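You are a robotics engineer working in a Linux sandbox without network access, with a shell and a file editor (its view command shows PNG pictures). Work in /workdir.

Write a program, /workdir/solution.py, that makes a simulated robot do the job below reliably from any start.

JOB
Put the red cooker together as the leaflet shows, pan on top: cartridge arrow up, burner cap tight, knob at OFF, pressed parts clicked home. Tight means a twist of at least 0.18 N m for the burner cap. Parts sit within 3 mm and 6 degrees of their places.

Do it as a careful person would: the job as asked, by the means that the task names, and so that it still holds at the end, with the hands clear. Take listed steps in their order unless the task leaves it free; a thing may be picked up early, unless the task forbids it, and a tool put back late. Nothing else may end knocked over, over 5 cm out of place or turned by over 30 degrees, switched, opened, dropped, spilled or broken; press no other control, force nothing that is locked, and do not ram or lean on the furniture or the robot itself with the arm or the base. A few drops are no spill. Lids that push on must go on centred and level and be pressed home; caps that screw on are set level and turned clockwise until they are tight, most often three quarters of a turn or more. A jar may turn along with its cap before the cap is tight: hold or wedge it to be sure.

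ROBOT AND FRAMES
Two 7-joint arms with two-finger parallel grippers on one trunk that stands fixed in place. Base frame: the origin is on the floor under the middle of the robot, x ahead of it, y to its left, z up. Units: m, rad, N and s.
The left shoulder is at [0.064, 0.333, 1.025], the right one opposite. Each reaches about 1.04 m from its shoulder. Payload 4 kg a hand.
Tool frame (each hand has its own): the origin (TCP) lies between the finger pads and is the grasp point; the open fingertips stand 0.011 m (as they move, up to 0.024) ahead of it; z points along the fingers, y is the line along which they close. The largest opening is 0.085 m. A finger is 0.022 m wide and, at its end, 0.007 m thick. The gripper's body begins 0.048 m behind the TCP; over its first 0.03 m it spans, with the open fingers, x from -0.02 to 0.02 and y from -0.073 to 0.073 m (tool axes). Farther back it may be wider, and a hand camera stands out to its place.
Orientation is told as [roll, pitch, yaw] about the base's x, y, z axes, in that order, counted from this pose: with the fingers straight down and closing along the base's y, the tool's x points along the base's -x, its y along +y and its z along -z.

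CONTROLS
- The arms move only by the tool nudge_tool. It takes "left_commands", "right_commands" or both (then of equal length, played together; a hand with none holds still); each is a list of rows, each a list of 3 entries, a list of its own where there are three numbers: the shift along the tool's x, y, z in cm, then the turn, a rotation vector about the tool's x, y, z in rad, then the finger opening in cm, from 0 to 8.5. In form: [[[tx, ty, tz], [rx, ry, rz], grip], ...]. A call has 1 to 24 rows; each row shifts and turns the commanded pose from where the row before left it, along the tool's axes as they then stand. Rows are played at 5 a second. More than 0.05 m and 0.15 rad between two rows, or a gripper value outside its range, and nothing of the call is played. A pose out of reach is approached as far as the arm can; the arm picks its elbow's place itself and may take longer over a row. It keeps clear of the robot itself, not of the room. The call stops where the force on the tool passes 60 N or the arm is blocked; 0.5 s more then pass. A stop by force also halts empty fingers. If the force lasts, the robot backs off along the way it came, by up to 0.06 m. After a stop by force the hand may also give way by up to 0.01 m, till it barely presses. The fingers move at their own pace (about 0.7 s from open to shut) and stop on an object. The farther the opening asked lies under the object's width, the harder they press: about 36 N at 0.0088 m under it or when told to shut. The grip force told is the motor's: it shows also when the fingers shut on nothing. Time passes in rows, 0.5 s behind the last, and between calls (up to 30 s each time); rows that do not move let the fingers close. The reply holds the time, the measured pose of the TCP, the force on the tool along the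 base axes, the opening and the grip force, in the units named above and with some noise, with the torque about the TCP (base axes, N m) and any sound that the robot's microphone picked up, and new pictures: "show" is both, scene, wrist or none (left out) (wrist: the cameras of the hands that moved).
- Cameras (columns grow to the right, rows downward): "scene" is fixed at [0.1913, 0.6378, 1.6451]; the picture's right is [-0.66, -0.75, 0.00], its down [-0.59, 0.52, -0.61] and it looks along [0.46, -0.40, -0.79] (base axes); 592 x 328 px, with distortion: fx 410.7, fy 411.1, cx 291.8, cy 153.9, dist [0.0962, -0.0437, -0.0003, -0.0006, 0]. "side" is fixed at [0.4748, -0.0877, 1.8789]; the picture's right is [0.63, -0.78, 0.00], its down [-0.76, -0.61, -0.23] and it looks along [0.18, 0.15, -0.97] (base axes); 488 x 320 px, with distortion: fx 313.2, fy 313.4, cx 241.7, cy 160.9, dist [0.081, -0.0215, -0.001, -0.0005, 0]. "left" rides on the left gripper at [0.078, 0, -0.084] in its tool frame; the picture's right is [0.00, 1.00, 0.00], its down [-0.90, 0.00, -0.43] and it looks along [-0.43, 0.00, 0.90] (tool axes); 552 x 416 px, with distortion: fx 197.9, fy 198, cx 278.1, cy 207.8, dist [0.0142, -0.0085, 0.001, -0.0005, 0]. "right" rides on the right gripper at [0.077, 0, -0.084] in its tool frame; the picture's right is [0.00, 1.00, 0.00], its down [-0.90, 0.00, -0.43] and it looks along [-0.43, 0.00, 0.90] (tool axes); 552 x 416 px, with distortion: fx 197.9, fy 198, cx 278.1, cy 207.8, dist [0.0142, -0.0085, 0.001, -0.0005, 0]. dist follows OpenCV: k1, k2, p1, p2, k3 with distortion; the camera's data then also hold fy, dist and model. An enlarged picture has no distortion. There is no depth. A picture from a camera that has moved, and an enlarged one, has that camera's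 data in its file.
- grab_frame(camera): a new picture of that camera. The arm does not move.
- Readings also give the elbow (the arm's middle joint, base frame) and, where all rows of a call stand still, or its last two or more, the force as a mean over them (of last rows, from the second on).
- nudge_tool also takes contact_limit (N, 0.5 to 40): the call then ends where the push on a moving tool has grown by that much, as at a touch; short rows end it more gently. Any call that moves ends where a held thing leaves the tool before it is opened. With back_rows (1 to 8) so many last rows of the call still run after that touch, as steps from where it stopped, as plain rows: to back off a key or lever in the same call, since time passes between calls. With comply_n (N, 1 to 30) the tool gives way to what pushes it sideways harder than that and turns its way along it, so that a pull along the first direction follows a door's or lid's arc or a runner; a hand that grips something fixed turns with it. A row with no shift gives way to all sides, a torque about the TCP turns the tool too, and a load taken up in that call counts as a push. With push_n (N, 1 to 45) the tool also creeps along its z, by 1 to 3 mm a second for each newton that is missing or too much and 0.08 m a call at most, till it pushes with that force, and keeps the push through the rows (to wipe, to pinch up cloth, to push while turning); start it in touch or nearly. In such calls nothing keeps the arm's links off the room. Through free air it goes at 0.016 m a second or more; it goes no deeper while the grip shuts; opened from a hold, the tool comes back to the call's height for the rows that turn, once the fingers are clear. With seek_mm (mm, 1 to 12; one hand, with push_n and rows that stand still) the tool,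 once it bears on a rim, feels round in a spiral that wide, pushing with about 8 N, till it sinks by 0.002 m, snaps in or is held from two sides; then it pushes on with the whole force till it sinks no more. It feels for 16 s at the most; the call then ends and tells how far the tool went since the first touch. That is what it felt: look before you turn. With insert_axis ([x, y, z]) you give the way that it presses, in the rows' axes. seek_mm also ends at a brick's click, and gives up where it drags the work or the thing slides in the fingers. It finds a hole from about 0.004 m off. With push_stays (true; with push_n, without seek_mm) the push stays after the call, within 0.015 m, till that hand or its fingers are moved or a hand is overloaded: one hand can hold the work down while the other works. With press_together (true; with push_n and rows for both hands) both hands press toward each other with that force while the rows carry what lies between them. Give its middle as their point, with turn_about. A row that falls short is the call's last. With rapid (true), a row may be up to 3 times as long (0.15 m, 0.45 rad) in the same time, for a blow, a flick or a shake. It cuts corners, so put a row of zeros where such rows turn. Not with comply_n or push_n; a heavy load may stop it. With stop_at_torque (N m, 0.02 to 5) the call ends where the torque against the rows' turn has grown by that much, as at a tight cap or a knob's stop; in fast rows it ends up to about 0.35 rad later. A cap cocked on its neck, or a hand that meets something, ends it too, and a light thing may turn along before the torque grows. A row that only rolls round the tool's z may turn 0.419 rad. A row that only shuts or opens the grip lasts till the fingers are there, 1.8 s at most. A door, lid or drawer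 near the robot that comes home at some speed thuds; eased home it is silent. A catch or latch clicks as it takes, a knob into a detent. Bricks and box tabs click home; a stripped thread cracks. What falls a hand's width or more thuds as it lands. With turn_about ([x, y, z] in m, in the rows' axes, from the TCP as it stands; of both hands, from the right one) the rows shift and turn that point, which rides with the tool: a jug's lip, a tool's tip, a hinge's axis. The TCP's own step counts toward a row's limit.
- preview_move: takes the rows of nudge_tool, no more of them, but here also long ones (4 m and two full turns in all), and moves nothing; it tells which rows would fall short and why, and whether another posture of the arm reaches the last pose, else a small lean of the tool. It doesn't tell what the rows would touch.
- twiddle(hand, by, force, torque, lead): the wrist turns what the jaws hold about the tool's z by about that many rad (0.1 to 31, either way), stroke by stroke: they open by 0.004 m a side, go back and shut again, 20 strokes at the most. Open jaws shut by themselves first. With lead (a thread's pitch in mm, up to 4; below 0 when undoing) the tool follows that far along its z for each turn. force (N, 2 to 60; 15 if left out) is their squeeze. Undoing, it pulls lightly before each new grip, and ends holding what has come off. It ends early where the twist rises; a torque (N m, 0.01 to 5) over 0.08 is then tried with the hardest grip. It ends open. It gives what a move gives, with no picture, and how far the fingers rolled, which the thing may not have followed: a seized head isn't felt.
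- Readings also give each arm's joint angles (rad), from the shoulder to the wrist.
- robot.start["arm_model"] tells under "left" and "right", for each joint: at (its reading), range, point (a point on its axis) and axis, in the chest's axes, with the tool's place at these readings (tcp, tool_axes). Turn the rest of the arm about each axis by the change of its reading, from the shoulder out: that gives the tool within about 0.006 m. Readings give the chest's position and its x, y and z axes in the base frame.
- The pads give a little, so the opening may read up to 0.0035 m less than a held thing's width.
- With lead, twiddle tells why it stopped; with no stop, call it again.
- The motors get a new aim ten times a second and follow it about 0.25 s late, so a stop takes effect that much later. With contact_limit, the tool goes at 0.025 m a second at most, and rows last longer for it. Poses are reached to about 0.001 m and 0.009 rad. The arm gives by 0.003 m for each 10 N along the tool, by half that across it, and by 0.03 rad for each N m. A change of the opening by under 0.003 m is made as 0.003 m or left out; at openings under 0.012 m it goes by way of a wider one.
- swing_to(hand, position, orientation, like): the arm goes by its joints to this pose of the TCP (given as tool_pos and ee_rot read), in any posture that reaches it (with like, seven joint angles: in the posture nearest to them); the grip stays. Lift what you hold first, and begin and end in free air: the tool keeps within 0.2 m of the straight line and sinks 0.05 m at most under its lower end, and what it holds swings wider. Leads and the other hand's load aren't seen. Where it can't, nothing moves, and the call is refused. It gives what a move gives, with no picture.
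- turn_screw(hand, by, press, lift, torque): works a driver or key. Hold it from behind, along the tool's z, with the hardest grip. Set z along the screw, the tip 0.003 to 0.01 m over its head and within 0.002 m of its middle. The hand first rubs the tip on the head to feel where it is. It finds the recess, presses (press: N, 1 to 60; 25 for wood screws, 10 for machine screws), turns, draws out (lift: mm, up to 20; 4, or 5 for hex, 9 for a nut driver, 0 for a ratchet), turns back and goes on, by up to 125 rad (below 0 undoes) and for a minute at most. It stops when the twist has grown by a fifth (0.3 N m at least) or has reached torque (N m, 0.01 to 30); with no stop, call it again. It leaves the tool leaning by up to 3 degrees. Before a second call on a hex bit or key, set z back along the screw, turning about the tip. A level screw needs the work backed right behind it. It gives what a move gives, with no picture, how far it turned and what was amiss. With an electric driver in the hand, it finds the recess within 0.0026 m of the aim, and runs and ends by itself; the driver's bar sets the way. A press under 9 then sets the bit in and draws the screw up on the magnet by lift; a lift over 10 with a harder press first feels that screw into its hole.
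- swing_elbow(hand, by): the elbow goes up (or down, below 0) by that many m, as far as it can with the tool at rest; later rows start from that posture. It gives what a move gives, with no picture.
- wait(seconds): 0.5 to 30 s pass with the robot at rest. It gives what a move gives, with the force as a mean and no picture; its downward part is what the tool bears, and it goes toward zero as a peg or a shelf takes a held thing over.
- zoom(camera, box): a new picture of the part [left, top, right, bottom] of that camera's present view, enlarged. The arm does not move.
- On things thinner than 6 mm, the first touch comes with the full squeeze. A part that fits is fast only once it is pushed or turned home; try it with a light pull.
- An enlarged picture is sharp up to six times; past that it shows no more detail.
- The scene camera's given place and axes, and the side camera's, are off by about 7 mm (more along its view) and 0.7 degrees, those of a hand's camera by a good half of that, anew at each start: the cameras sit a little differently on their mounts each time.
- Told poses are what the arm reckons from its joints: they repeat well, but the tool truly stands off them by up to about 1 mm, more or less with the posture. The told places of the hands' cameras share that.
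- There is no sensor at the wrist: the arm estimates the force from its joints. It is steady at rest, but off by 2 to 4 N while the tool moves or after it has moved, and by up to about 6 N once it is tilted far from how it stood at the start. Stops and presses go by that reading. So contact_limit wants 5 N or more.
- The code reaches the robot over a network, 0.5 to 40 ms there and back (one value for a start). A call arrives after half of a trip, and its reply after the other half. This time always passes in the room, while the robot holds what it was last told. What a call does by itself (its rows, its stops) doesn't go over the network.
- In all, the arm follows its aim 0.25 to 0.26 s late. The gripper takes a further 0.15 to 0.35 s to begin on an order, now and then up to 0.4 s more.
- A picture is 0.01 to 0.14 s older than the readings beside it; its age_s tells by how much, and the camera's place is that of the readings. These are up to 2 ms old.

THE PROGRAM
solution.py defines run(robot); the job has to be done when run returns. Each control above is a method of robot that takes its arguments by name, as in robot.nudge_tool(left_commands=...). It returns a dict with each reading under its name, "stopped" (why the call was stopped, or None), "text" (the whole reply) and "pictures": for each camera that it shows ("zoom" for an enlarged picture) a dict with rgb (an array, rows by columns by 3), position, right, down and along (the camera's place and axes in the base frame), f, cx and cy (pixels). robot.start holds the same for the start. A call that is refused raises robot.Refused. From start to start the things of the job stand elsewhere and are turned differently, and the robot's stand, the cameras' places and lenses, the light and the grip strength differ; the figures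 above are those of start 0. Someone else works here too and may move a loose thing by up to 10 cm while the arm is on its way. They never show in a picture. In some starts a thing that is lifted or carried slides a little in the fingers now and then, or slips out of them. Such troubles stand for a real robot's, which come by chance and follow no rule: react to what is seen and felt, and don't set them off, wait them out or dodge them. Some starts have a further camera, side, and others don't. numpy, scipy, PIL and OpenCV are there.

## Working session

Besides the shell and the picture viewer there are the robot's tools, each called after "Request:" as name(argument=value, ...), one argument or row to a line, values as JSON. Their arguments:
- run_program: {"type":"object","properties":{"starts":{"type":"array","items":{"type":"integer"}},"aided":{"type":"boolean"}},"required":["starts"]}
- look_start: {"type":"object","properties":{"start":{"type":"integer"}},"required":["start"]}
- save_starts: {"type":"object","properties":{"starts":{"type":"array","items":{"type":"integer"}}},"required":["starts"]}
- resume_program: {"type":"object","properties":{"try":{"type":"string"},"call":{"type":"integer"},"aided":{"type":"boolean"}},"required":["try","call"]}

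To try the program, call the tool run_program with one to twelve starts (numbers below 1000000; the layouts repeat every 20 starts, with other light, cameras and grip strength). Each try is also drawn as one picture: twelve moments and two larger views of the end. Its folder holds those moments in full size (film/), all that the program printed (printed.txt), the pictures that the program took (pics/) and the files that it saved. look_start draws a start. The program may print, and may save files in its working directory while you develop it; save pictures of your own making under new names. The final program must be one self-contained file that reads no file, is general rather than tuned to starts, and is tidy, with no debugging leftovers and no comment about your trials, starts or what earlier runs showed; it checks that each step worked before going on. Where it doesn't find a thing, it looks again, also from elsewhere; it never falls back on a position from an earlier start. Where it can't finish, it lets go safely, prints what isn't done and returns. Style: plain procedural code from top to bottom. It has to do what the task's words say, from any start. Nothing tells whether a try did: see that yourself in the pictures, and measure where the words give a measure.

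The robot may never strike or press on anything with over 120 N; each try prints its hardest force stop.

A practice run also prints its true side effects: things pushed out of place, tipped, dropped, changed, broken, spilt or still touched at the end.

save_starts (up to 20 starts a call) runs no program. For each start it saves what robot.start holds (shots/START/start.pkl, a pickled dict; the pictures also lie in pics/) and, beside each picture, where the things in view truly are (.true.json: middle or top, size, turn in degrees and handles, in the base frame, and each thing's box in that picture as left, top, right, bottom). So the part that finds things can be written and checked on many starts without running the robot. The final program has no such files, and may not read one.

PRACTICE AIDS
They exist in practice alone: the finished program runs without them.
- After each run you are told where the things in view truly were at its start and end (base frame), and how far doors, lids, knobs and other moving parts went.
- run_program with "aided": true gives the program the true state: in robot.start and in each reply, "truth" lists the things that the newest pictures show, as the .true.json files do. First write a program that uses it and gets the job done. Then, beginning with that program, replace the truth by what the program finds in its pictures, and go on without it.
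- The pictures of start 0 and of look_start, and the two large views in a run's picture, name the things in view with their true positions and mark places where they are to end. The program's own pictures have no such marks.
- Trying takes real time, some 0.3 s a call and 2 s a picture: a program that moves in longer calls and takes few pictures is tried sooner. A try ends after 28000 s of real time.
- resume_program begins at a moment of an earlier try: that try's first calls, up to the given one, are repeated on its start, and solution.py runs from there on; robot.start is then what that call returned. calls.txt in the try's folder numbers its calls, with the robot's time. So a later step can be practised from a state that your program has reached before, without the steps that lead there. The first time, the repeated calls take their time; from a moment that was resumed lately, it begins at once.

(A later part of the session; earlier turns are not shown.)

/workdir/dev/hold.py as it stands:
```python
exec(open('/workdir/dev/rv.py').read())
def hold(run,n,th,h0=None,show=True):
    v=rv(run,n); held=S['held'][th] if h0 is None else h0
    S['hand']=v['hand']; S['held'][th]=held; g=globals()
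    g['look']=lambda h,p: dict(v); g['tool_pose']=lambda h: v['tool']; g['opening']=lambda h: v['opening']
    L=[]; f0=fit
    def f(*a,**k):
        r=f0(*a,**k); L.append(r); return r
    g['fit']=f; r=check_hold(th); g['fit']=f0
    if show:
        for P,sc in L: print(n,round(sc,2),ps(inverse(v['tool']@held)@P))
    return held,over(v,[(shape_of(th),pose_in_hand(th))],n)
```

View /workdir/v/a.jpg

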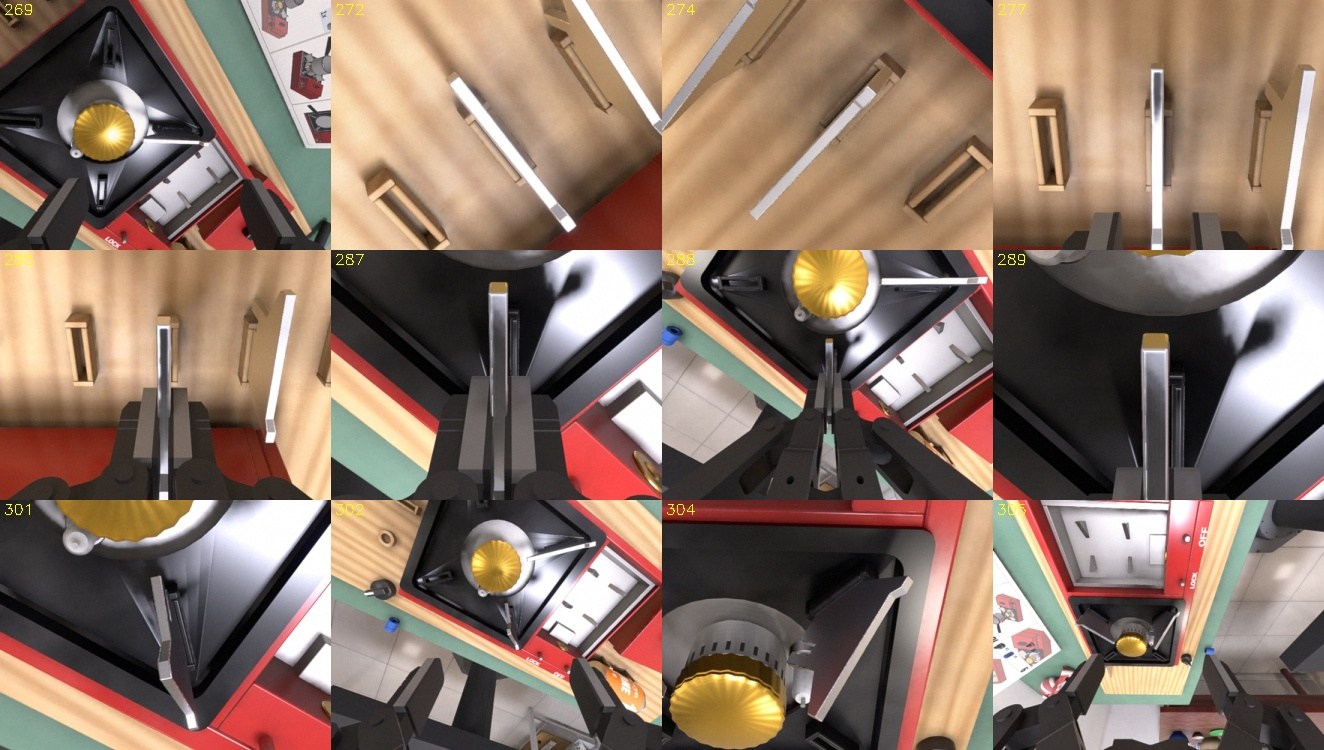

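```bash
cd /workdir; cat dev/holds.py
```

```text
# replay all hold checks: holds.py run kinds...
exec(open('/workdir/dev/hold.py').read())
import re
def holds(r,kinds):
  for d in sorted(_g.glob(f'/workdir/runs/{r}_*')):
    run=r+'_'+d.split('start')[-1]
    for l in open(d+'/log.txt'):
        m=re.match(r'\s*(\d+) +hold (\w+( \d)?) (True|False) w \S+ shift \[(.*?)\] turn \[(.*?)\] (.*) pic (\d+)',l)
        if m and kind_of(m[2]) in kinds: yield run,int(m[1]),m[2],np.array(m[5].split(),float),np.array(m[6].split(),float),m[7]
if sys.argv[0].endswith('holds.py'):
  for run,n,th,sh,tu,sc in holds(sys.argv[1],sys.argv[2:]):
    if run=='025_229' and th=='plate': continue
    L=[]; f0=fit
    def f(*a,**k): L.append(f0(*a,**k)); return L[-1]
    fit=f; b,_=hold(run,n,th,show=False); fit=f0; a=S['held'][th]; m=shape_of(th)['middle']
    s2,t2=(carry(a,m)-carry(b,m))*1e3,turn_vector(a@inverse(b))/DEG
    if max(abs(sh).max(),abs(s2).max())>1.5 or max(abs(tu).max(),abs(t2).max())>2.5 or L[0][1]<0.4: print(run,n,th,'old',sh,tu,'new',s2.round(1),t2.round(1),' '.join('%.2f'%x[1] for x in L),flush=True)
```

```bash
cd /workdir && wc -l src/*.py && cat src/e_parts.py
```

```text
   79 src/a_geom.py
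  136 src/b_arm.py
   56 src/c_cam.py
  131 src/d_shape.py
  110 src/e_parts.py
  271 src/f_fit.py
   55 src/g_cal.py
  194 src/h_find.py
  115 src/i_travel.py
  280 src/j_plan.py
  164 src/k_locate.py
  260 src/l_handle.py
   84 src/y_run.py
 1935 total


# ---------------------------------------------------------------- the cooker's parts (mm)
# A part's z runs along its axis, from its foot. The case and the board have x to their back and y to their left.

WOOD, GREEN, RED, ORANGE, GOLD, BLUE, DARK, LIGHT = range(8)
BURNER, SOCKET, LOCK_PEG, KNOB_PEG, BAY_AXIS = (0, 55), (-36.5, 55), (-79.6, -65.7), (-77.1, -117.2), -95
DECK, WELL_FLOOR, BOARD_THICKNESS, LEAFLET_FOOT = 60.8, 39.4, 12, 215
RACK = [(-5.5 + 45 * k, 205) for k in range(4)]

PEG = turned((3.9, DECK), (3.9, 71), (2.5, 74.6)) + outline((3.9, DECK), (3.9, 71)) + rings((2.5, 74.6))
CASE = (block((-102, 102), (-42, 150), (7, WELL_FLOOR)) + block((-60, 60), (-100, 100), (0, 7))
        + block((-102, -86), (-42, 150), (7, DECK)) + block((86, 102), (-42, 150), (7, DECK))
        + block((-86, 86), (141, 150), (7, DECK)) + block((-86, 86), (-42, -31), (7, DECK))
        + block((-102, -56.5), (-150, -42), (7, DECK)) + block((92.5, 102), (-150, -42), (7, DECK))
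        + block((-56.5, 92.5), (-150, -148), (7, 46)) + block((-56.5, 92.5), (-148, -142), (7, 38))
        + block((-56.5, 92.5), (-48, -42), (7, 38)) + block((-56.5, 92.5), (-150, -42), (7, 11))
        + loop(*[(x, y, DECK) for x, y in ((92.5, -150), (101.7, -150), (101.7, 150), (-101.7, 150),
                                           (-101.7, -150), (-56.5, -150), (-56.5, -42), (92.5, -42))])
        + oblong((-86, 86), (-31, 141), DECK) + oblong((-86, 86), (-31, 141), WELL_FLOOR)
        + oblong((-101.7, 101.7), (-150, 150), 7)
        + [piece for x in (-101.7, 101.7) for y in (-150, 150) for piece in line((x, y, 7), (x, y, DECK))]
        + at(turned((22, WELL_FLOOR), (22, 45)) + turned((9, 45), (9, 67), (7, 71)) + turned((4, 71), (4, 81), (3, 83))
             + outline((9, 45), (9, 67)) + outline((4, 71), (4, 81))
             + rings((22, WELL_FLOOR), (22, 45.3), (7, 71), (3, 83)), (*BURNER, 0))
        + at(turned((9.2, WELL_FLOOR), (9.2, 48.5)) + outline((9.2, WELL_FLOOR), (9.2, 48))
             + rings((8.7, 49), (7.5, 49)), (*SOCKET, 0))
        + at(PEG, (*LOCK_PEG, 0)) + at(PEG, (*KNOB_PEG, 0))
        + painted(RED, line((97, -145, DECK), (97, 146, DECK), (-97, 146, DECK), (-97, -145, DECK))
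                  + line((-65, -145, DECK), (-65, -37, DECK), (90, -37, DECK)))
        + painted(LIGHT, oblong((-65, 65), (-10, 120), WELL_FLOOR)))

BOARD = (block((-165, 165), (-460, 460), (-BOARD_THICKNESS, 0)) + oblong((-165, 165), (-460, 460), 0)
         + painted(WOOD, oblong((-155, 155), (-450, 450), 0))
         + painted(GREEN, oblong((-180, 180), (-475, 475), -BOARD_THICKNESS)))
FIXTURES = ([piece for x, y in RACK for piece in block((x - 5.5, x + 5.5), (y - 30, y + 9), (0, 10))]
            + at(turned((10.5, 0), (10.5, 14)), (-61, 210, 0))
            + [piece for y in (-279, -214) for piece in block((-124, -48), (y - 6, y + 6), (0, 36))])
LEAFLET_SIDE = solid([(x, y, z) for x, z in ((228, 0), (228, 45), (300, 250), (310, 0)) for y in (-300, 300)])

PIN = (turned((4.8, 0), (6, 2), (6, 32), (4.1, 35)) + turned((1.2, 35), (1.2, 40))
       + outline((4.8, 0), (6, 2), (6, 32), (4.1, 35)) + outline((1.2, 35), (1.2, 40)) + rings((4.8, 0), (4.1, 35), (1.2, 40))
       + painted(LIGHT, rings((6, 6), (6, 17), (6, 28), (3, 35))))
DRUM = (turned((26, 0), (26, 26)) + outline((26, 0), (26, 25)) + rings((26, 0), (25.6, 26), (9.7, 26), (9.7, 0))
        + painted(LIGHT, rings((18, 26), (18, 0), (26, 13))))
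DRUM_SLOTS = turned((26, 0), (26, 26)) + rings((26, 17), (26, 20))
CAP = (turned((26.7, 0), (27.8, 1), (27.8, 14.5), (3, 16.5)) + outline((27.7, 1), (27.7, 14))
       + rings((27.7, 1), (27.7, 12.5), (27.3, 14.8))
       + painted(GOLD, rings((21, 15.5), (10, 16.5), (18, 0))))
LEVER = (turned((9, 0), (9, 24)) + outline((9, 0.5), (9, 23.5)) + rings((8.6, 0), (4.6, 0), (8.6, 24), (9, 14.8))
         + painted(BLUE, rings((9, 4), (9, 20), (5, 24), (7, 0))))
KNOB = (turned((16, 0), (16, 14)) + outline((16, 0.8), (16, 13)) + rings((15.9, 0.7), (15.8, 13.2), (4.6, 0))
        + block((-14.9, 14.9), (-4.8, 4.8), (14, 27.3)) + oblong((-14.7, 14.7), (-4.6, 4.6), 27.2)
        + [piece for x in (-14.7, 14.7) for y in (-4.7, 4.7) for piece in line((x, y, 15), (x, y, 26))]
        + oblong((2, 16), (-1.8, 1.8), 28) + line((16.2, -1.8, 28), (16.2, -1.8, 6)) + line((16.2, 1.8, 28), (16.2, 1.8, 6))
        + painted(DARK, rings((16, 7), (11, 0)) + line((-13, 0, 27.4), (0, 0, 27.4)) + line((-15, 0, 16), (-15, 0, 25)))
        + painted(LIGHT, line((3, 0, 28), (15, 0, 28)) + line((16.2, 0, 26), (16.2, 0, 8))))

FLANGE = [(93, -86, 15), (93, 86, 15), (91, 91, 15), (86, 93, 15)]
SLOT = (block((60, 97), (-5.5, 5.5), (0, 12)) + oblong((63, 94), (-2.5, 2.5), 12) + oblong((60, 97), (-5.5, 5.5), 12))
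PLATE = (round_about(block((80, 93), (-90, 90), (13, 15)) + block((79, 83), (-80, 80), (0, 14)) + line(*FLANGE), 4)
         + round_about(solid([(r * np.cos(a), r * np.sin(a), z) for r in (48, 80) for a in (-0.2, 0.2) for z in (0, 2.5)]), 16)
         + round_about(block((36, 83), (36, 83), (0, 2.5)) + block((70, 83), (-40, 40), (0, 2.5)), 4)
         + round_about(SLOT, 4, 45) + rings((47.2, 2.5)) + painted(DARK, oblong((-87, 87), (-87, 87), 15) + rings((56, 2.5))))

PRONG_SIDE = [(-4, 0), (-4, 15), (-10, 15), (-10, 0), (-16, 0), (-16, 26), (-33, 39), (-33, 45), (24, 45), (27, 50), (33, 50),
              (30, 15), (26, 15), (26, 0)]
PRONG = (sheet_metal([(-16, 15), (30, 15), (32.5, 45), (-16, 45)], 2)
         + sheet_metal([(-16, 26), (-16, 45), (-33, 45), (-33, 39)], 2)
         + sheet_metal([(24, 45), (27, 50), (33, 50), (32.5, 45)], 2)
         + block((-16, -10), (-2, 2), (0, 15)) + block((-4, 26), (-2, 2), (0, 15))
         + [piece for y in (-2, 2) for piece in loop(*[(x, y, z) for x, z in PRONG_SIDE])]
         + [piece for x, z in PRONG_SIDE for piece in line((x, -1.5, z), (x, 1.5, z)) * 2]
         + painted(LIGHT, line((-32, 0, 45), (22, 0, 45)) + line((-10, -2, 28), (24, -2, 28)) + line((-10, 2, 28), (24, 2, 28))))

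ARROW = [(0, -3.3, 5), (0, -3.3, 77.5), (-1.3, -9.5, 77.5), (0, 0, 98.3), (-1.3, 9.5, 77.5), (0, 3.3, 77.5), (0, 3.3, 5)]
CARTRIDGE = (turned((32.5, 0), (32.5, 104), (14, 121)) + turned((14, 121), (16.3, 126)) + turned((2, 126), (2, 135))
             + outline((32.5, 0), (32.5, 103.7)) + outline((2, 127), (2, 135))
             + rings((32.5, 0), (32.5, 4.3), (32.5, 98.4), (16.3, 125.4))
             + painted(ORANGE, rings((32.5, 9), (32.5, 94)))
             + at(line(*ARROW) + painted(LIGHT, line((0, 0, 6), (0, 0, 92))), (32.5, 0, 0)))

# The hood's two ends differ only in their lower edges: one is cut out.
HOOD_ENDS = (block((-72.3, 72.3), (-50.8, 50.8), (24, 47)) + block((70, 72.3), (-50.8, 50.8), (0, 47))
             + block((-70.1, 72.3), (-50.8, -48), (0, 47)) + block((-70.1, 72.3), (48, 50.8), (0, 47))
             + line((72.3, -50.8, 0), (72.3, 50.8, 0)) + line((-72.3, -50.8, 24), (-72.3, 50.8, 24)))
HOOD = (HOOD_ENDS + block((-21.5, 21.5), (-7.7, 7.7), (47, 62.5)) + oblong((-21.5, 21.5), (-7.7, 7.7), 62)
        + oblong((-21.5, 21.5), (-7.7, 7.7), 47) + oblong((-72.3, 72.3), (-50.8, 50.8), 47)
        + [piece for y in (-50.8, 50.8) for piece in
           line((-72.3, y, 47), (-72.3, y, 24), (-70.1, y, 24), (-70.1, y, 0), (72.3, y, 0), (72.3, y, 47))]
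        + painted(RED, oblong((-62, 62), (-41, 41), 47) + line((72.3, -40, 8), (72.3, 40, 8)))
        + painted(DARK, line((-18, 0, 62.5), (18, 0, 62.5))))

BOWL = (turned((55, 0), (56, 3))
        + round_about(solid([(r * np.cos(a), r * np.sin(a), z) for r, z in ((55.4, 0), (57, 0), (57.7, 65.5), (60.2, 65.5))
                             for a in (-np.pi / 24, np.pi / 24)]), 24)
        + rings((60.2, 65.5), (57.1, 65.5), (56.9, 1), (54.7, 3.1)) + outline((56.9, 1), (60.2, 65.5)))
HANDLE = at(turned((8.4, 0), (10.5, 45), (10.5, 112)) + outline((8.4, 0), (10.5, 45), (10.5, 112)) + rings((10.5, 112))
            + painted(DARK, rings((9.5, 25), (10.5, 50), (10.5, 75), (10.5, 100))), (57.4, 0, 57.4), (0, 74.2, 0))

# Each shape, and how far apart (mm) its edges are sampled.
SHAPES = {"case": (CASE, 5), "board": (BOARD, 12), "fixtures": (FIXTURES + LEAFLET_SIDE, 5), "pin": (PIN, 1.5), "drum": (DRUM, 3),
          "cap": (CAP, 3), "plate": (PLATE, 4), "prong": (PRONG, 2), "cartridge": (CARTRIDGE, 4), "hood": (HOOD, 4),
          "lever": (LEVER, 1.5), "knob": (KNOB, 2), "pan": (BOWL + HANDLE, 5), "bowl": (BOWL, 5), "handle": (HANDLE, 3)}
MODELS = {kind: model(*shape) for kind, shape in SHAPES.items()}
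MODELS["fixtures"]["fine within"] = 0.33
# Polished parts mirror their surroundings, and show their own colour only where they face up.
MODELS["drum"]["painted down to"], MODELS["prong"]["painted down to"] = 7 * MM, 1.7 * MM
# What tells one end of a part from the other.
END_MARKS = {"hood": model(HOOD_ENDS, 2), "drum": model(DRUM_SLOTS, 2)}
```

```bash
cd /workdir && cat src/y_run.py && cat dev/holds.py && cat dev/rescore.py && cat /tmp/t2.py
```

```text
# ---------------------------------------------------------------- the job

LOOSE = ("plate", "cartridge", "hood", "pan")
ATTEMPTS = 14


def is_home(thing):
    """Whether the pictures show a part in its place. One that has clicked or is tight cannot be far from it."""
    sideways, up, turned_by = misfit(thing)
    if thing in (*PRESSED, "cap"):
        return bool(S["fast"].get(thing)) and sideways < 4 * MM and abs(up) < 4.5 * MM and turned_by < 5 * DEG
    return sideways < 2.3 * MM and abs(up) < 2.5 * MM and turned_by < 4.5 * DEG


def stands_in_seat(thing):
    """Whether a part can be set right without being lifted."""
    sideways, up, _ = misfit(thing)
    upright = angle_between(S["where"][thing][:3, 2], EZ) < 5 * DEG
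    return thing in (*PRESSED, "cap", *PRONGS) and upright and sideways < 5 * MM and abs(up) < SEATS[thing][2] * MM


def holds_to_case(thing):
    """Whether lifting the part would take the case along."""
    return bool(S["fast"].get(thing)) or (thing == "cap" and misfit(thing)[1] < 2.5 * MM)


def add_to_cooker(thing):
    pose = min(alike(thing, S["where"].pop(thing)), key=lambda pose: np.linalg.norm(pose - seat_of(thing)))
    S["seated"][thing] = inverse(S["where"]["case"]) @ (pose if thing in LOOSE else seat_of(thing))
    join_up()


def assemble(thing):
    """Work on one part until the pictures show it in its place. False if that does not come about."""
    tried_in_place, misses = False, 0
    for _ in range(ATTEMPTS):
        set_grip(S["hand"], 0.085)
        views = locate(thing)
        if not views:
            return False
        if is_home(thing):
            add_to_cooker(thing)
            return True
        way = plan(thing) or plan_shift(thing)
        hemmed_in = misfit(thing)[0] > 0.02 and (misses > 2 or lies_under_something(thing))
        if (hemmed_in or way is None) and rake_out(thing):
            misses = 0
            continue
        if way is None:
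            return False
        tried_in_place = stands_in_seat(thing) and (holds_to_case(thing) or not tried_in_place)
        if tried_in_place and thing == "cap":
            way.update(pick=stroke_pose(), grip=GRIPS["cap"][0])
        misses += 1
        if not take_hold(thing, way, views):
            continue
        if tried_in_place:
            right_in_place(thing, way)
        elif lift(thing, way):
            misses = 0
            if way["seats"]:
                put_on_seat(thing, way)
            else:
                put_down(thing, way["goal"], way["release"])
    return False


def run(robot):
    begin(robot)
    try:
        if take_stock():
            for thing in SEATS:
                if not assemble(thing):
                    break
    except robot.Refused as refusal:
        print("A call was refused:", refusal)
    for thing in list(S["held"]):
        lower(S["hand"], 0.25, 5)
        let_go(thing, opening(S["hand"]) + 0.012)
    travel(S["hand"], parking_pose(S["hand"]))
    missing = [thing for thing in SEATS if thing not in S["seated"]]
    print("Not done: " + ", ".join(missing) if missing else "The cooker is put together.")
# replay all hold checks: holds.py run kinds...
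exec(open('/workdir/dev/hold.py').read())
import re
def holds(r,kinds):
  for d in sorted(_g.glob(f'/workdir/runs/{r}_*')):
    run=r+'_'+d.split('start')[-1]
    for l in open(d+'/log.txt'):
        m=re.match(r'\s*(\d+) +hold (\w+( \d)?) (True|False) w \S+ shift \[(.*?)\] turn \[(.*?)\] (.*) pic (\d+)',l)
        if m and kind_of(m[2]) in kinds: yield run,int(m[1]),m[2],np.array(m[5].split(),float),np.array(m[6].split(),float),m[7]
if sys.argv[0].endswith('holds.py'):
  for run,n,th,sh,tu,sc in holds(sys.argv[1],sys.argv[2:]):
    if run=='025_229' and th=='plate': continue
    L=[]; f0=fit
    def f(*a,**k): L.append(f0(*a,**k)); return L[-1]
    fit=f; b,_=hold(run,n,th,show=False); fit=f0; a=S['held'][th]; m=shape_of(th)['middle']
    s2,t2=(carry(a,m)-carry(b,m))*1e3,turn_vector(a@inverse(b))/DEG
    if max(abs(sh).max(),abs(s2).max())>1.5 or max(abs(tu).max(),abs(t2).max())>2.5 or L[0][1]<0.4: print(run,n,th,'old',sh,tu,'new',s2.round(1),t2.round(1),' '.join('%.2f'%x[1] for x in L),flush=True)
# rescore.py kind runs... : old score -> new score of logged close looks
exec(open('/workdir/dev/rv.py').read())
import re,types
R=[]
for d in sorted(_g.glob('/workdir/runs/0[23]*')):
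    run=d.split('/')[-1].replace('start','')
    if run[:3] not in sys.argv[2:]: continue
    k=int(run[4:])%20; begin(types.SimpleNamespace(start=pickle.load(open(f'/workdir/shots/{k}/start.pkl','rb'))))
    for l in open(d+'/log.txt'):
        m=re.match(r'\s*(\d+) best (%s(?: \d)?) (.*?) \|case (.*) (\S+) \d+s'%sys.argv[1],l)
        if not m: continue
        n,th=int(m[1]),m[2]; vs=rvs(run,n-9,n); on=misfit(th)[0]<0.02; vs=vs[-4::2] if on else vs[-2:]
        P=pose6(*map(float,m[3].split())); new=fit(shape_of(th),P,vs,(6,6,6,15,15,15),others_than(th),(4,2.5,1.5))[1]
        R.append((run[4:],n,float(m[5]),new,angle_between(P[:3,2],EZ)/DEG))
up=np.array([r[2:4] for r in R if r[4]<8 and r[2]>0.42]); print('upright',len(up),np.percentile(up,[0,10,50],axis=0).round(2).tolist())
print(' '.join('%s:%d %.2f>%.2f(%.0f)'%r for r in R if not(r[4]<8 and r[2]>0.42)))
import sys; sys.argv=['x','026','027','029','030']
exec(open('/workdir/dev/drum.py').read())
out=''
for run,n,on,vs,P,sc in drums():
    mid=shape_of('drum')['middle']; F=P@frame(mid,turn(EX*np.pi))@frame(-mid)
    e=[evidence(END_MARKS['drum'],w,vs,others_than('drum')) for w in (P,F)]
    out+=' %s%s:%.2f>%.2f(%.0f)'%(run[4:],'S' if on else '',sc,fit(shape_of('drum'),P,vs,(6,6,6,15,15,15),others_than('drum'),(4,2.5,1.5))[1],e[0]-e[1])
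print(out)
```

```bash
cd /workdir && cat src/d_shape.py src/f_fit.py
```

```text
# ---------------------------------------------------------------- shapes (mm)
# A shape is a list of pieces: convex solids, edge lines, cones whose outline shows, and spots of known colour.

def solid(corners):
    return [("solid", np.array(corners, float), None)]


def line(*points):
    return [("line", np.array(points, float), None)]


def loop(*points):
    return line(*points, points[0])


def circle(radius, z, sides=48):
    angles = np.arange(sides) * 2 * np.pi / sides
    return np.c_[radius * np.cos(angles), radius * np.sin(angles), np.full(sides, z)]


def rings(*profile):
    return [piece for radius, z in profile for piece in loop(*circle(radius, z))]


def outline(*profile):
    return [("cone", np.array([[0, 0, z0], [0, 0, z1]], float), (r0, r1))
            for (r0, z0), (r1, z1) in zip(profile, profile[1:])]


def painted(colour, lines):
    return [("paint", points, colour) for _, points, _ in lines]


def turned(*profile):
    return solid(np.vstack([circle(radius, z, 16) for radius, z in profile]))


def block(xs, ys, zs):
    return solid(list(itertools.product(xs, ys, zs)))


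def oblong(xs, ys, z):
    return loop((xs[0], ys[0], z), (xs[1], ys[0], z), (xs[1], ys[1], z), (xs[0], ys[1], z))


def sheet_metal(points, half):
    return solid([(x, y, z) for x, z in points for y in (-half, half)])


def placed(shape, pose):
    return [(kind, carry(pose, points * MM) / MM, extra) for kind, points, extra in shape]


def at(shape, position=(0, 0, 0), rotation=(0, 0, 0)):
    return placed(shape, frame(np.array(position) * MM, turn(np.array(rotation) * DEG)))


def round_about(shape, count, first=0):
    return [piece for k in range(count) for piece in at(shape, rotation=(0, 0, first + 360 * k / count))]


def surface_points(corners, spacing):
    hull, found = ConvexHull(corners), [corners]
    for a, b, c in corners[hull.simplices]:
        steps = int(max(np.linalg.norm(b - a), np.linalg.norm(c - a), np.linalg.norm(c - b)) / spacing) + 1
        u, v = np.mgrid[0:steps + 1, 0:steps + 1].reshape(2, -1, 1) / steps
        found.append((a + u * (b - a) + v * (c - a))[(u + v <= 1 + 1e-9)[:, 0]])
    found = np.vstack(found)
    return found[np.unique(np.round(found / spacing * 1.5), axis=0, return_index=True)[1]]


def model(shape, spacing):
    """Turn a shape into what fitting and clearance checks need, in metres."""
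    solids = [data * MM for kind, data, _ in shape if kind == "solid"]
    planes = [np.unique(np.round(ConvexHull(corners).equations, 6), axis=0) for corners in solids]
    corners = np.vstack(solids)
    middle = (corners.min(0) + corners.max(0)) / 2
    made = {"planes": np.vstack(planes), "first": np.cumsum([0] + [len(p) for p in planes[:-1]]), "solids": solids,
            "corners": corners, "middle": middle, "radius": np.linalg.norm(corners - middle, axis=1).max(), "cones": [],
            "points": np.zeros((0, 3)), "tangents": np.zeros((0, 3)), "spots": np.zeros((0, 3)), "colours": np.zeros(0, int)}
    for kind, data, extra in shape:
        lengths = np.r_[0, np.cumsum(np.linalg.norm(np.diff(data, axis=0), axis=1))]
        count = max(int(lengths[-1] / spacing / (2 if kind == "paint" else 1)), 12 if len(data) > 12 else 2)
        shares = (np.arange(count) + 0.5) / count
        points = np.array([np.interp(shares * lengths[-1], lengths, column) for column in data.T]).T * MM
        if kind == "cone":
            made["cones"].append((data * MM, np.array(extra) * MM, shares[:, None]))
        elif kind == "line":
            tangents = unit(np.diff(data, axis=0))[np.searchsorted(lengths, shares * lengths[-1]) - 1]
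            made.update(points=np.r_[made["points"], points], tangents=np.r_[made["tangents"], tangents])
        elif kind == "paint":
            made.update(spots=np.r_[made["spots"], points], colours=np.r_[made["colours"], [extra] * count])
    return made


def cloud(shape):
    if "cloud" not in shape:
        remote = [np.linalg.norm(corners, axis=1).min() > shape.get("fine within", 1) for corners in shape["solids"]]
        shape["cloud"] = np.vstack([surface_points(corners, (12 if coarse else 4) * MM)
                                    for corners, coarse in zip(shape["solids"], remote)])
    return shape["cloud"]


def finger_tip(width):
    """How far the finger tips stand ahead of the TCP at an opening."""
    return np.sqrt(0.05715 ** 2 - (width / 2 - 0.0062) ** 2) - 0.0333


@functools.lru_cache(maxsize=None)
def hand_model(millimetres, whole):
    """The fingers and palm at an opening; the whole hand has its wrist and camera too."""
    half, tip = millimetres / 2 + 0.2, finger_tip(millimetres * MM) / MM
    knuckle = (63 + half * 0.25, -62 - half * 0.65)
    finger = (solid([(x * side, y, tip - back) for x, back in ((8.5, 0), (11, 2.5), (11, 37.5))
                     for side in (-1, 1) for y in (half, half + 6.5)])
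              + block((-7.5, 7.5), (half + 6.5, half + 13.5), (tip - 43, tip - 6))
              + solid([(x, y, z) for x in (-14, 14) for y, z in
                       ((half + 2, tip - 43), (half + 14, tip - 38), (half + 31, tip - 43), (half + 33, tip - 52),
                        knuckle, (50, -85), (30, -75))])
              + solid([(x, y, z) for x in (-19, 19) for y, z in
                       ((half + 1, tip - 56), (half + 8, tip - 60), (20, -72), (6, -60))]))
    palm = block((-20, 20), (-38, 38), (-100, -60)) + block((-15, 15), (-22, 22), (-60, -48))
    body = (turned((39, -98), (39, -240), (50, -360)) + block((-56, -30), (-19, 19), (-121, -79))
            + block((35, 84), (-46, 46), (-163, -139))
            + solid([(x, y, z) for x, z in ((63, -93), (90, -80), (101, -103), (74, -116)) for y in (-22, 22)]))
    marks = [piece for y in (1, -1) for piece in
             line(*[(11, y * (half + out), tip - back) for out, back in ((1.5, 4), (1.5, 37.45), (6.5, 37.45), (6.5, 4))])
             + line((8, y * half, tip), (-8, y * half, tip)) + line((-11, y * half, tip - 4), (-11, y * half, tip - 35))]
    return {**model(round_about(finger, 2) + palm + (body if whole else marks), 1.5), "fine within": 0.06}


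# ---------------------------------------------------------------- fitting shapes to pictures

def hand_in(view):
    return hand_model(round(view["opening"] / MM), False), view["tool"]


def hidden(points, eye, shape, pose):
    """Which points the shape hides from the eye."""
    back = inverse(pose)
    eye, points = carry(back, eye), carry(back, points)
    way = unit(eye - points)
    along = np.maximum(((shape["middle"] - points) * way).sum(1, keepdims=True), 0)
    near = np.linalg.norm(points + along * way - shape["middle"], axis=1) < shape["radius"]
    covered = np.zeros(len(points), bool)
    if near.any():
        normals, offsets = shape["planes"][:, :3], shape["planes"][:, 3] + 0.25 * MM
        start = points[near] @ normals.T + offsets
        rate = eye @ normals.T + offsets - start
        share = -start / np.where(abs(rate) < 1e-9, 1e-9, rate)
        enter = np.maximum.reduceat(np.where(rate <= -1e-9, share, 0.004), shape["first"], axis=1)
        leave = np.minimum.reduceat(np.where(rate > -1e-9, share, 1), shape["first"], axis=1)
        covered[near] = (enter < leave).any(1)
    return covered


def edge_points(shape, pose, eye):
    """Points and tangents of the shape's lines and of its cones' outlines as seen from the eye."""
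    points, tangents = [shape["points"]], [shape["tangents"]]
    local, last_end, last_angle = carry(inverse(pose), eye), None, None
    for ends, radii, shares in shape["cones"]:
        length = np.linalg.norm(ends[1] - ends[0])
        axis = (ends[1] - ends[0]) / length
        height = (local - ends[0]) @ axis
        across = local - ends[0] - height * axis
        cosine = (radii[0] + (radii[1] - radii[0]) * height / length) / (np.linalg.norm(across) + 1e-9)
        angle, x, y = np.arccos(np.clip(cosine, -1, 1)), unit(across), np.cross(axis, unit(across))
        for side in (-1, 1):
            if abs(cosine) < 0.95:
                a, b = ends + radii[:, None] * (cosine * x + side * np.sin(angle) * y)
                points.append(a + shares * (b - a))
                tangents.append(np.tile(unit(b - a), (len(shares), 1)))
            if last_end == (*ends[0], radii[0]):
                arc = side * np.arange(min(angle, last_angle) + 0.1, max(angle, last_angle), 0.25)[:, None]
                points.append(ends[0] + radii[0] * (np.cos(arc) * x + np.sin(arc) * y))
                tangents.append(np.cos(arc) * y - np.sin(arc) * x)
        last_end, last_angle = (*ends[1], radii[1]), angle
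    return carry(pose, np.vstack(points)), np.vstack(tangents) @ pose[:3, :3].T


def in_sight(view, shape, points, others):
    """Which of a shape's points lie in the picture, hidden neither by the other things nor by the hand and its load."""
    pixels, camera = project(view, points), camera_pose(view)
    keep = ((pixels > 4) & (pixels < np.array(view["rgb"].shape[1::-1]) - 5)).all(1)
    keep &= (points - camera[:3, 3]) @ camera[:3, 2] > 0.02
    for other in [*others] + [near for near in (hand_in(view), *view["loads"]) if near[0] is not shape]:
        keep[keep] = ~hidden(points[keep], camera[:3, 3], *other)
    return keep


def facing_edges(view, shape, pose):
    """The edge points that face the camera, and their normals in the picture."""
    eye = camera_pose(view)[:3, 3]
    points, tangents = edge_points(shape, pose, eye)
    keep = ~hidden(points, eye, shape, pose) & (np.linalg.norm(np.cross(tangents, unit(points - eye)), axis=1) > 0.2)
    along = unit(project(view, points[keep] + 1e-4 * tangents[keep]) - project(view, points[keep]))
    return points[keep], along[:, ::-1] * [1, -1]


def facing_spots(view, shape, pose):
    spots = carry(pose, shape["spots"])
    keep = ~hidden(spots, camera_pose(view)[:3, 3], shape, pose)
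    keep &= spots[:, 2] > spots[:, 2].max(initial=0) - shape.get("painted down to", 1)
    return spots[keep], shape["colours"][keep]


def sample(image, pixels):
    flat = np.asarray(pixels, np.float32).reshape(len(pixels), -1, 2)
    values = cv2.remap(image, flat, None, cv2.INTER_LINEAR, borderMode=cv2.BORDER_REPLICATE)
    return values.reshape(*np.shape(pixels)[:-1], -1)


def shades(view):
    if "shades" not in view:
        view["shades"] = np.log(cv2.GaussianBlur(view["rgb"].astype(np.float32), (0, 0), 0.8) + 25)
    return view["shades"]


def tints(rgb):
    red, green, blue = np.moveaxis(np.log(cv2.blur(rgb.astype(np.float32), (3, 3)) + 12), 2, 0)
    return red - green, blue - green


def ramp(values, none, full):
    return np.clip((values - none) / (full - none), 0, 1)


def as_bytes(maps):
    return (255 * np.array(maps)).astype(np.uint8)


def colours(view):
    """How well each pixel goes with each of the named colours."""
    if "colours" not in view:
        red, blue = (tint - cast for tint, cast in zip(tints(view["rgb"]), S["cast"][view["hand"]]))
        level, strength = view["rgb"].mean(2), np.hypot(red, blue)
        green = ramp(red, -0.04, -0.11) * ramp(blue, 0.08, 0)
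        view["colours"] = as_bytes([
            ramp(blue, -0.16, -0.24) * ramp(blue, -0.62, -0.5) * ramp(red, 0.03, 0.1) * ramp(red, 0.48, 0.38), green,
            ramp(red + blue, 0.15, 0.35) * ramp(red, 0.15, 0.3), ramp(red, 0.33, 0.43) * ramp(blue, -0.35, -0.5),
            ramp(red + blue, -0.22, -0.38) * ramp(blue, -0.35, -0.5) * ramp(red, 0.56, 0.48), ramp(blue - red, 0.25, 0.45),
            ramp(level, 105, 70) * ramp(strength, 0.4, 0.25) * (1 - green * ramp(level, 40, 60)),
            ramp(level, 70, 105) * ramp(strength, 0.27, 0.17) * (1 - green)])
    return view["colours"]


def look_up(maps, layers, pixels):
    """Values (0 to 1) of stacked byte maps at the nearest pixels, and zero outside the picture."""
    columns, rows = np.moveaxis(np.rint(pixels).astype(np.int32), -1, 0)
    inside = (columns >= 0) & (columns < maps.shape[2]) & (rows >= 0) & (rows < maps.shape[1])
    return maps.ravel().take((layers * maps.shape[1] + rows) * maps.shape[2] + columns, mode="clip") * inside / np.float32(255)


def edges_across(view, pixels, normals, reach):
    """Offsets and strengths (0 to 1) of the best few picture edges along each normal."""
    steps = np.arange(-reach - 2, reach + 3)
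    along = normals[:, None, None, ::-1] * [1, -1] * np.array([-3, -1.5, 0, 1.5, 3])[:, None]
    probes = pixels[:, None, None] + normals[:, None, None] * steps[:, None, None] + along
    profile = sample(shades(view), probes).mean(2)
    slope = np.linalg.norm(profile[:, 2:] - profile[:, :-2], axis=2)
    before, middle, after = slope[:, :-2], slope[:, 1:-1], slope[:, 2:]
    peaks = np.where((middle >= before) & (middle > after), middle, 0)
    offsets = steps[2:-2] + 0.5 * (before - after) / np.minimum(before - 2 * middle + after, -1e-6) * (peaks > 0)
    best = np.argsort(-peaks, axis=1)[:, :6]
    peaks = np.take_along_axis(peaks, best, 1)
    return np.take_along_axis(offsets, best, 1), peaks ** 2 / (peaks ** 2 + 0.1 ** 2)


def measure_edges(view, shape, pose, others, reach):
    """Edge candidates in metres across each model edge, and the direction in which each is measured."""
    points, normals = facing_edges(view, shape, pose)
    keep = in_sight(view, shape, points, others)
    if keep.sum() < 6:
        return None
    points, normals, camera = points[keep], normals[keep], camera_pose(view)
    local = carry(inverse(camera), points)
    scale = view["f"] / local[:, 2]
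    offsets, strengths = edges_across(view, project(view, points), normals, int(np.clip(reach * scale.mean(), 4, 40)))
    ways = np.c_[normals, -(normals * local[:, :2]).sum(1) / local[:, 2]] @ camera[:3, :3].T
    return {"points": points, "ways": ways, "offsets": offsets / scale[:, None], "strengths": strengths,
            "pixel": 1 / scale, "unseen": (~keep).sum()}


def leverage(measure, middle, axes):
    """How the measured edges move as the thing shifts along the axes and turns about them."""
    return np.c_[measure["ways"] @ axes, np.cross(measure["points"] - middle, measure["ways"]) @ axes]


def nudged(pose, change, middle, axes):
    return frame(middle + axes @ change[:3], turn(axes @ change[3:])) @ frame(-middle) @ pose


def solve_edges(measures, slopes, leeway, prior, reach):
    """The change of the unknowns that brings most model edges onto picture edges."""
    offsets, strengths, pixel = (np.concatenate([m[key] for m in measures]) for key in ("offsets", "strengths", "pixel"))
    slopes, change, weight = np.vstack(slopes), np.zeros(len(prior)), np.diag(leeway ** -2.0)
    share = np.concatenate([np.full(len(m["pixel"]), min(1, 40 / len(m["pixel"]))) for m in measures])
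    for width in reach * np.array([0.5, 0.4, 0.3, 0.22, 0.16, 0.12, 0.09, 0.07]):
        blur = np.maximum(width, np.hypot(pixel, 0.15 * MM))
        miss = offsets - (slopes @ change)[:, None]
        belief = strengths * np.exp(-0.5 * (miss / blur[:, None]) ** 2)
        total = belief.sum(1)
        trust = share * total / (total + 0.15) / (pixel ** 2 + (0.2 * MM) ** 2)
        pull = (belief * miss).sum(1) / (total + 1e-12)
        change += np.linalg.solve((slopes.T * trust) @ slopes + weight, slopes.T @ (trust * pull) - weight @ (prior + change))
    return change


def edge_hits(measure):
    """How clearly (0 to 1) a picture edge lies on each model edge."""
    blur = np.hypot(1.2 * measure["pixel"], 0.35 * MM)[:, None]
    return (measure["strengths"] * np.exp(-0.5 * (measure["offsets"] / blur) ** 2)).max(1)


def evidence(shape, pose, views, others):
    """Above zero if the views show the shape's edges, below zero if they ought to and do not."""
    measures = [measure_edges(view, shape, pose, others, 1.5 * MM) for view in views]
    return sum((edge_hits(measure) - 0.35).sum() for measure in measures if measure)


def likeness(shape, poses, views, others):
    """How well the views show the shape's edges and colours at the poses, from 0 to 1."""
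    hits, count, paint = 0, 5, {}
    for view, pose in zip(views, poses):
        measure = measure_edges(view, shape, pose, others, 1.5 * MM)
        if measure:
            weights = 1 - 0.85 * (unit(measure["ways"]) @ view.get("fixed along", np.zeros(3))) ** 2
            hits += weights @ edge_hits(measure)
            count += weights.sum() + min(0.1 * measure["unseen"], 10) * weights.mean()
        spots, names = facing_spots(view, shape, pose)
        keep = in_sight(view, shape, spots, others)
        for name, value in zip(names[keep], look_up(colours(view), names[keep], project(view, spots[keep]))):
            paint.setdefault(name, []).append(value)
    shares = [(np.sum(values) + 0.7) / (len(values) + 1) for values in paint.values()]
    return float(hits / count * (0.5 + 0.5 * np.mean(shares or [0.7])))


def fit(shape, pose, views, slack, others=(), reaches=(6, 3, 1.5), axes=np.eye(3), anchor=None, pivot=None):
    """Refine a pose on the views' edges. `slack` gives its leeway from `anchor` along and about `axes` at `pivot` (mm, degrees).

    Earlier views may shift a little against the last, as the arm's readings do. Returns the pose and its likeness.
    """
    anchor, pivot = pose if anchor is None else anchor, shape["middle"] if pivot is None else pivot
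    leeway = np.r_[np.multiply(slack, [MM] * 3 + [DEG] * 3), np.full(3 * len(views) - 3, 0.5 * MM), np.full(3, 1e-6)]
    drift = np.zeros((len(views), 3))
    for reach in reaches:
        middle, measures, slopes = carry(pose, pivot), [], []
        for k, view in enumerate(views):
            measure = measure_edges(view, shape, shifted(pose, drift[k]), others, reach * MM)
            if measure:
                slope = np.zeros((len(measure["ways"]), len(leeway)))
                slope[:, :6] = leverage(measure, middle, axes)
                slope[:, 6 + 3 * k:9 + 3 * k] = measure["ways"]
                measures.append(measure)
                slopes.append(slope)
        if not measures:
            return pose, 0.0
        prior = np.r_[(middle - carry(anchor, pivot)) @ axes, turn_vector(pose @ inverse(anchor)) @ axes, drift.ravel()]
        change = solve_edges(measures, slopes, leeway, prior, reach * MM)
        pose = nudged(pose, change[:6], middle, axes)
        drift += change[6:].reshape(-1, 3)
    return pose, likeness(shape, [shifted(pose, shift) for shift in drift], views, others)


def edge_maps(view, tolerance):
    """For eight directions, how strong an edge lies within `tolerance` pixels of each pixel."""
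    reach = int(np.clip(round(tolerance), 1, 25))
    across, down = (cv2.Sobel(shades(view), cv2.CV_32F, dx, 1 - dx, scale=0.25) for dx in (1, 0))
    xx, xy, yy = (np.einsum("ijk,ijk->ij", a, b) for a, b in ((across, across), (across, down), (down, down)))
    angles = np.arange(8, dtype=np.float32)[:, None, None] * np.float32(np.pi / 8)
    power = np.maximum(np.cos(angles) ** 2 * xx + np.sin(2 * angles) * xy + np.sin(angles) ** 2 * yy, 0)
    strength = as_bytes(power / (power + 0.17 ** 2) * np.square(np.square(power / (power.max(0) + 1e-9))))
    disc = cv2.getStructuringElement(cv2.MORPH_ELLIPSE, (2 * reach + 1,) * 2)
    return np.array([cv2.blur(cv2.dilate(layer, disc), (reach | 1,) * 2) for layer in strength])


def scan(view, shape, poses, shifts, tolerance):
    """A rough likeness for each of the poses moved by each of the shifts."""
    back, mean = inverse(camera_pose(view)), shifts.mean(0)
    moved = ((shifts - mean) @ back[:3, :3].T).astype(np.float32)[:, None]
    distance = carry(back @ shifted(poses[0], mean), shape["middle"])[2]
    edges, scores = edge_maps(view, tolerance * view["f"] / max(distance, 0.05)), []

    def values(maps, layers, points, most):
        thin = slice(None, None, len(points) // most + 1)
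        local = carry(back, points[thin]).astype(np.float32) + moved
        pixels = np.float32(view["f"]) * local[..., :2] / np.maximum(local[..., 2:], 0.01) + np.float32(view["centre"])
        return look_up(maps, layers[thin], pixels).sum(1) / max(local.shape[1], 1)

    for pose in poses:
        points, normals = facing_edges(view, shape, shifted(pose, mean))
        spots, names = facing_spots(view, shape, shifted(pose, mean))
        paint = [values(colours(view), names[names == name], spots[names == name], 24) for name in set(names)]
        directions = np.rint(np.arctan2(normals[:, 1], normals[:, 0]) * 8 / np.pi).astype(int) % 8
        scores.append(values(edges, directions, points, 70) * (0.3 + 0.7 * np.mean(paint or [0.7], axis=0)))
    return np.array(scores)


def grid(*steps):
    return np.array(list(itertools.product(*steps)), float)
```

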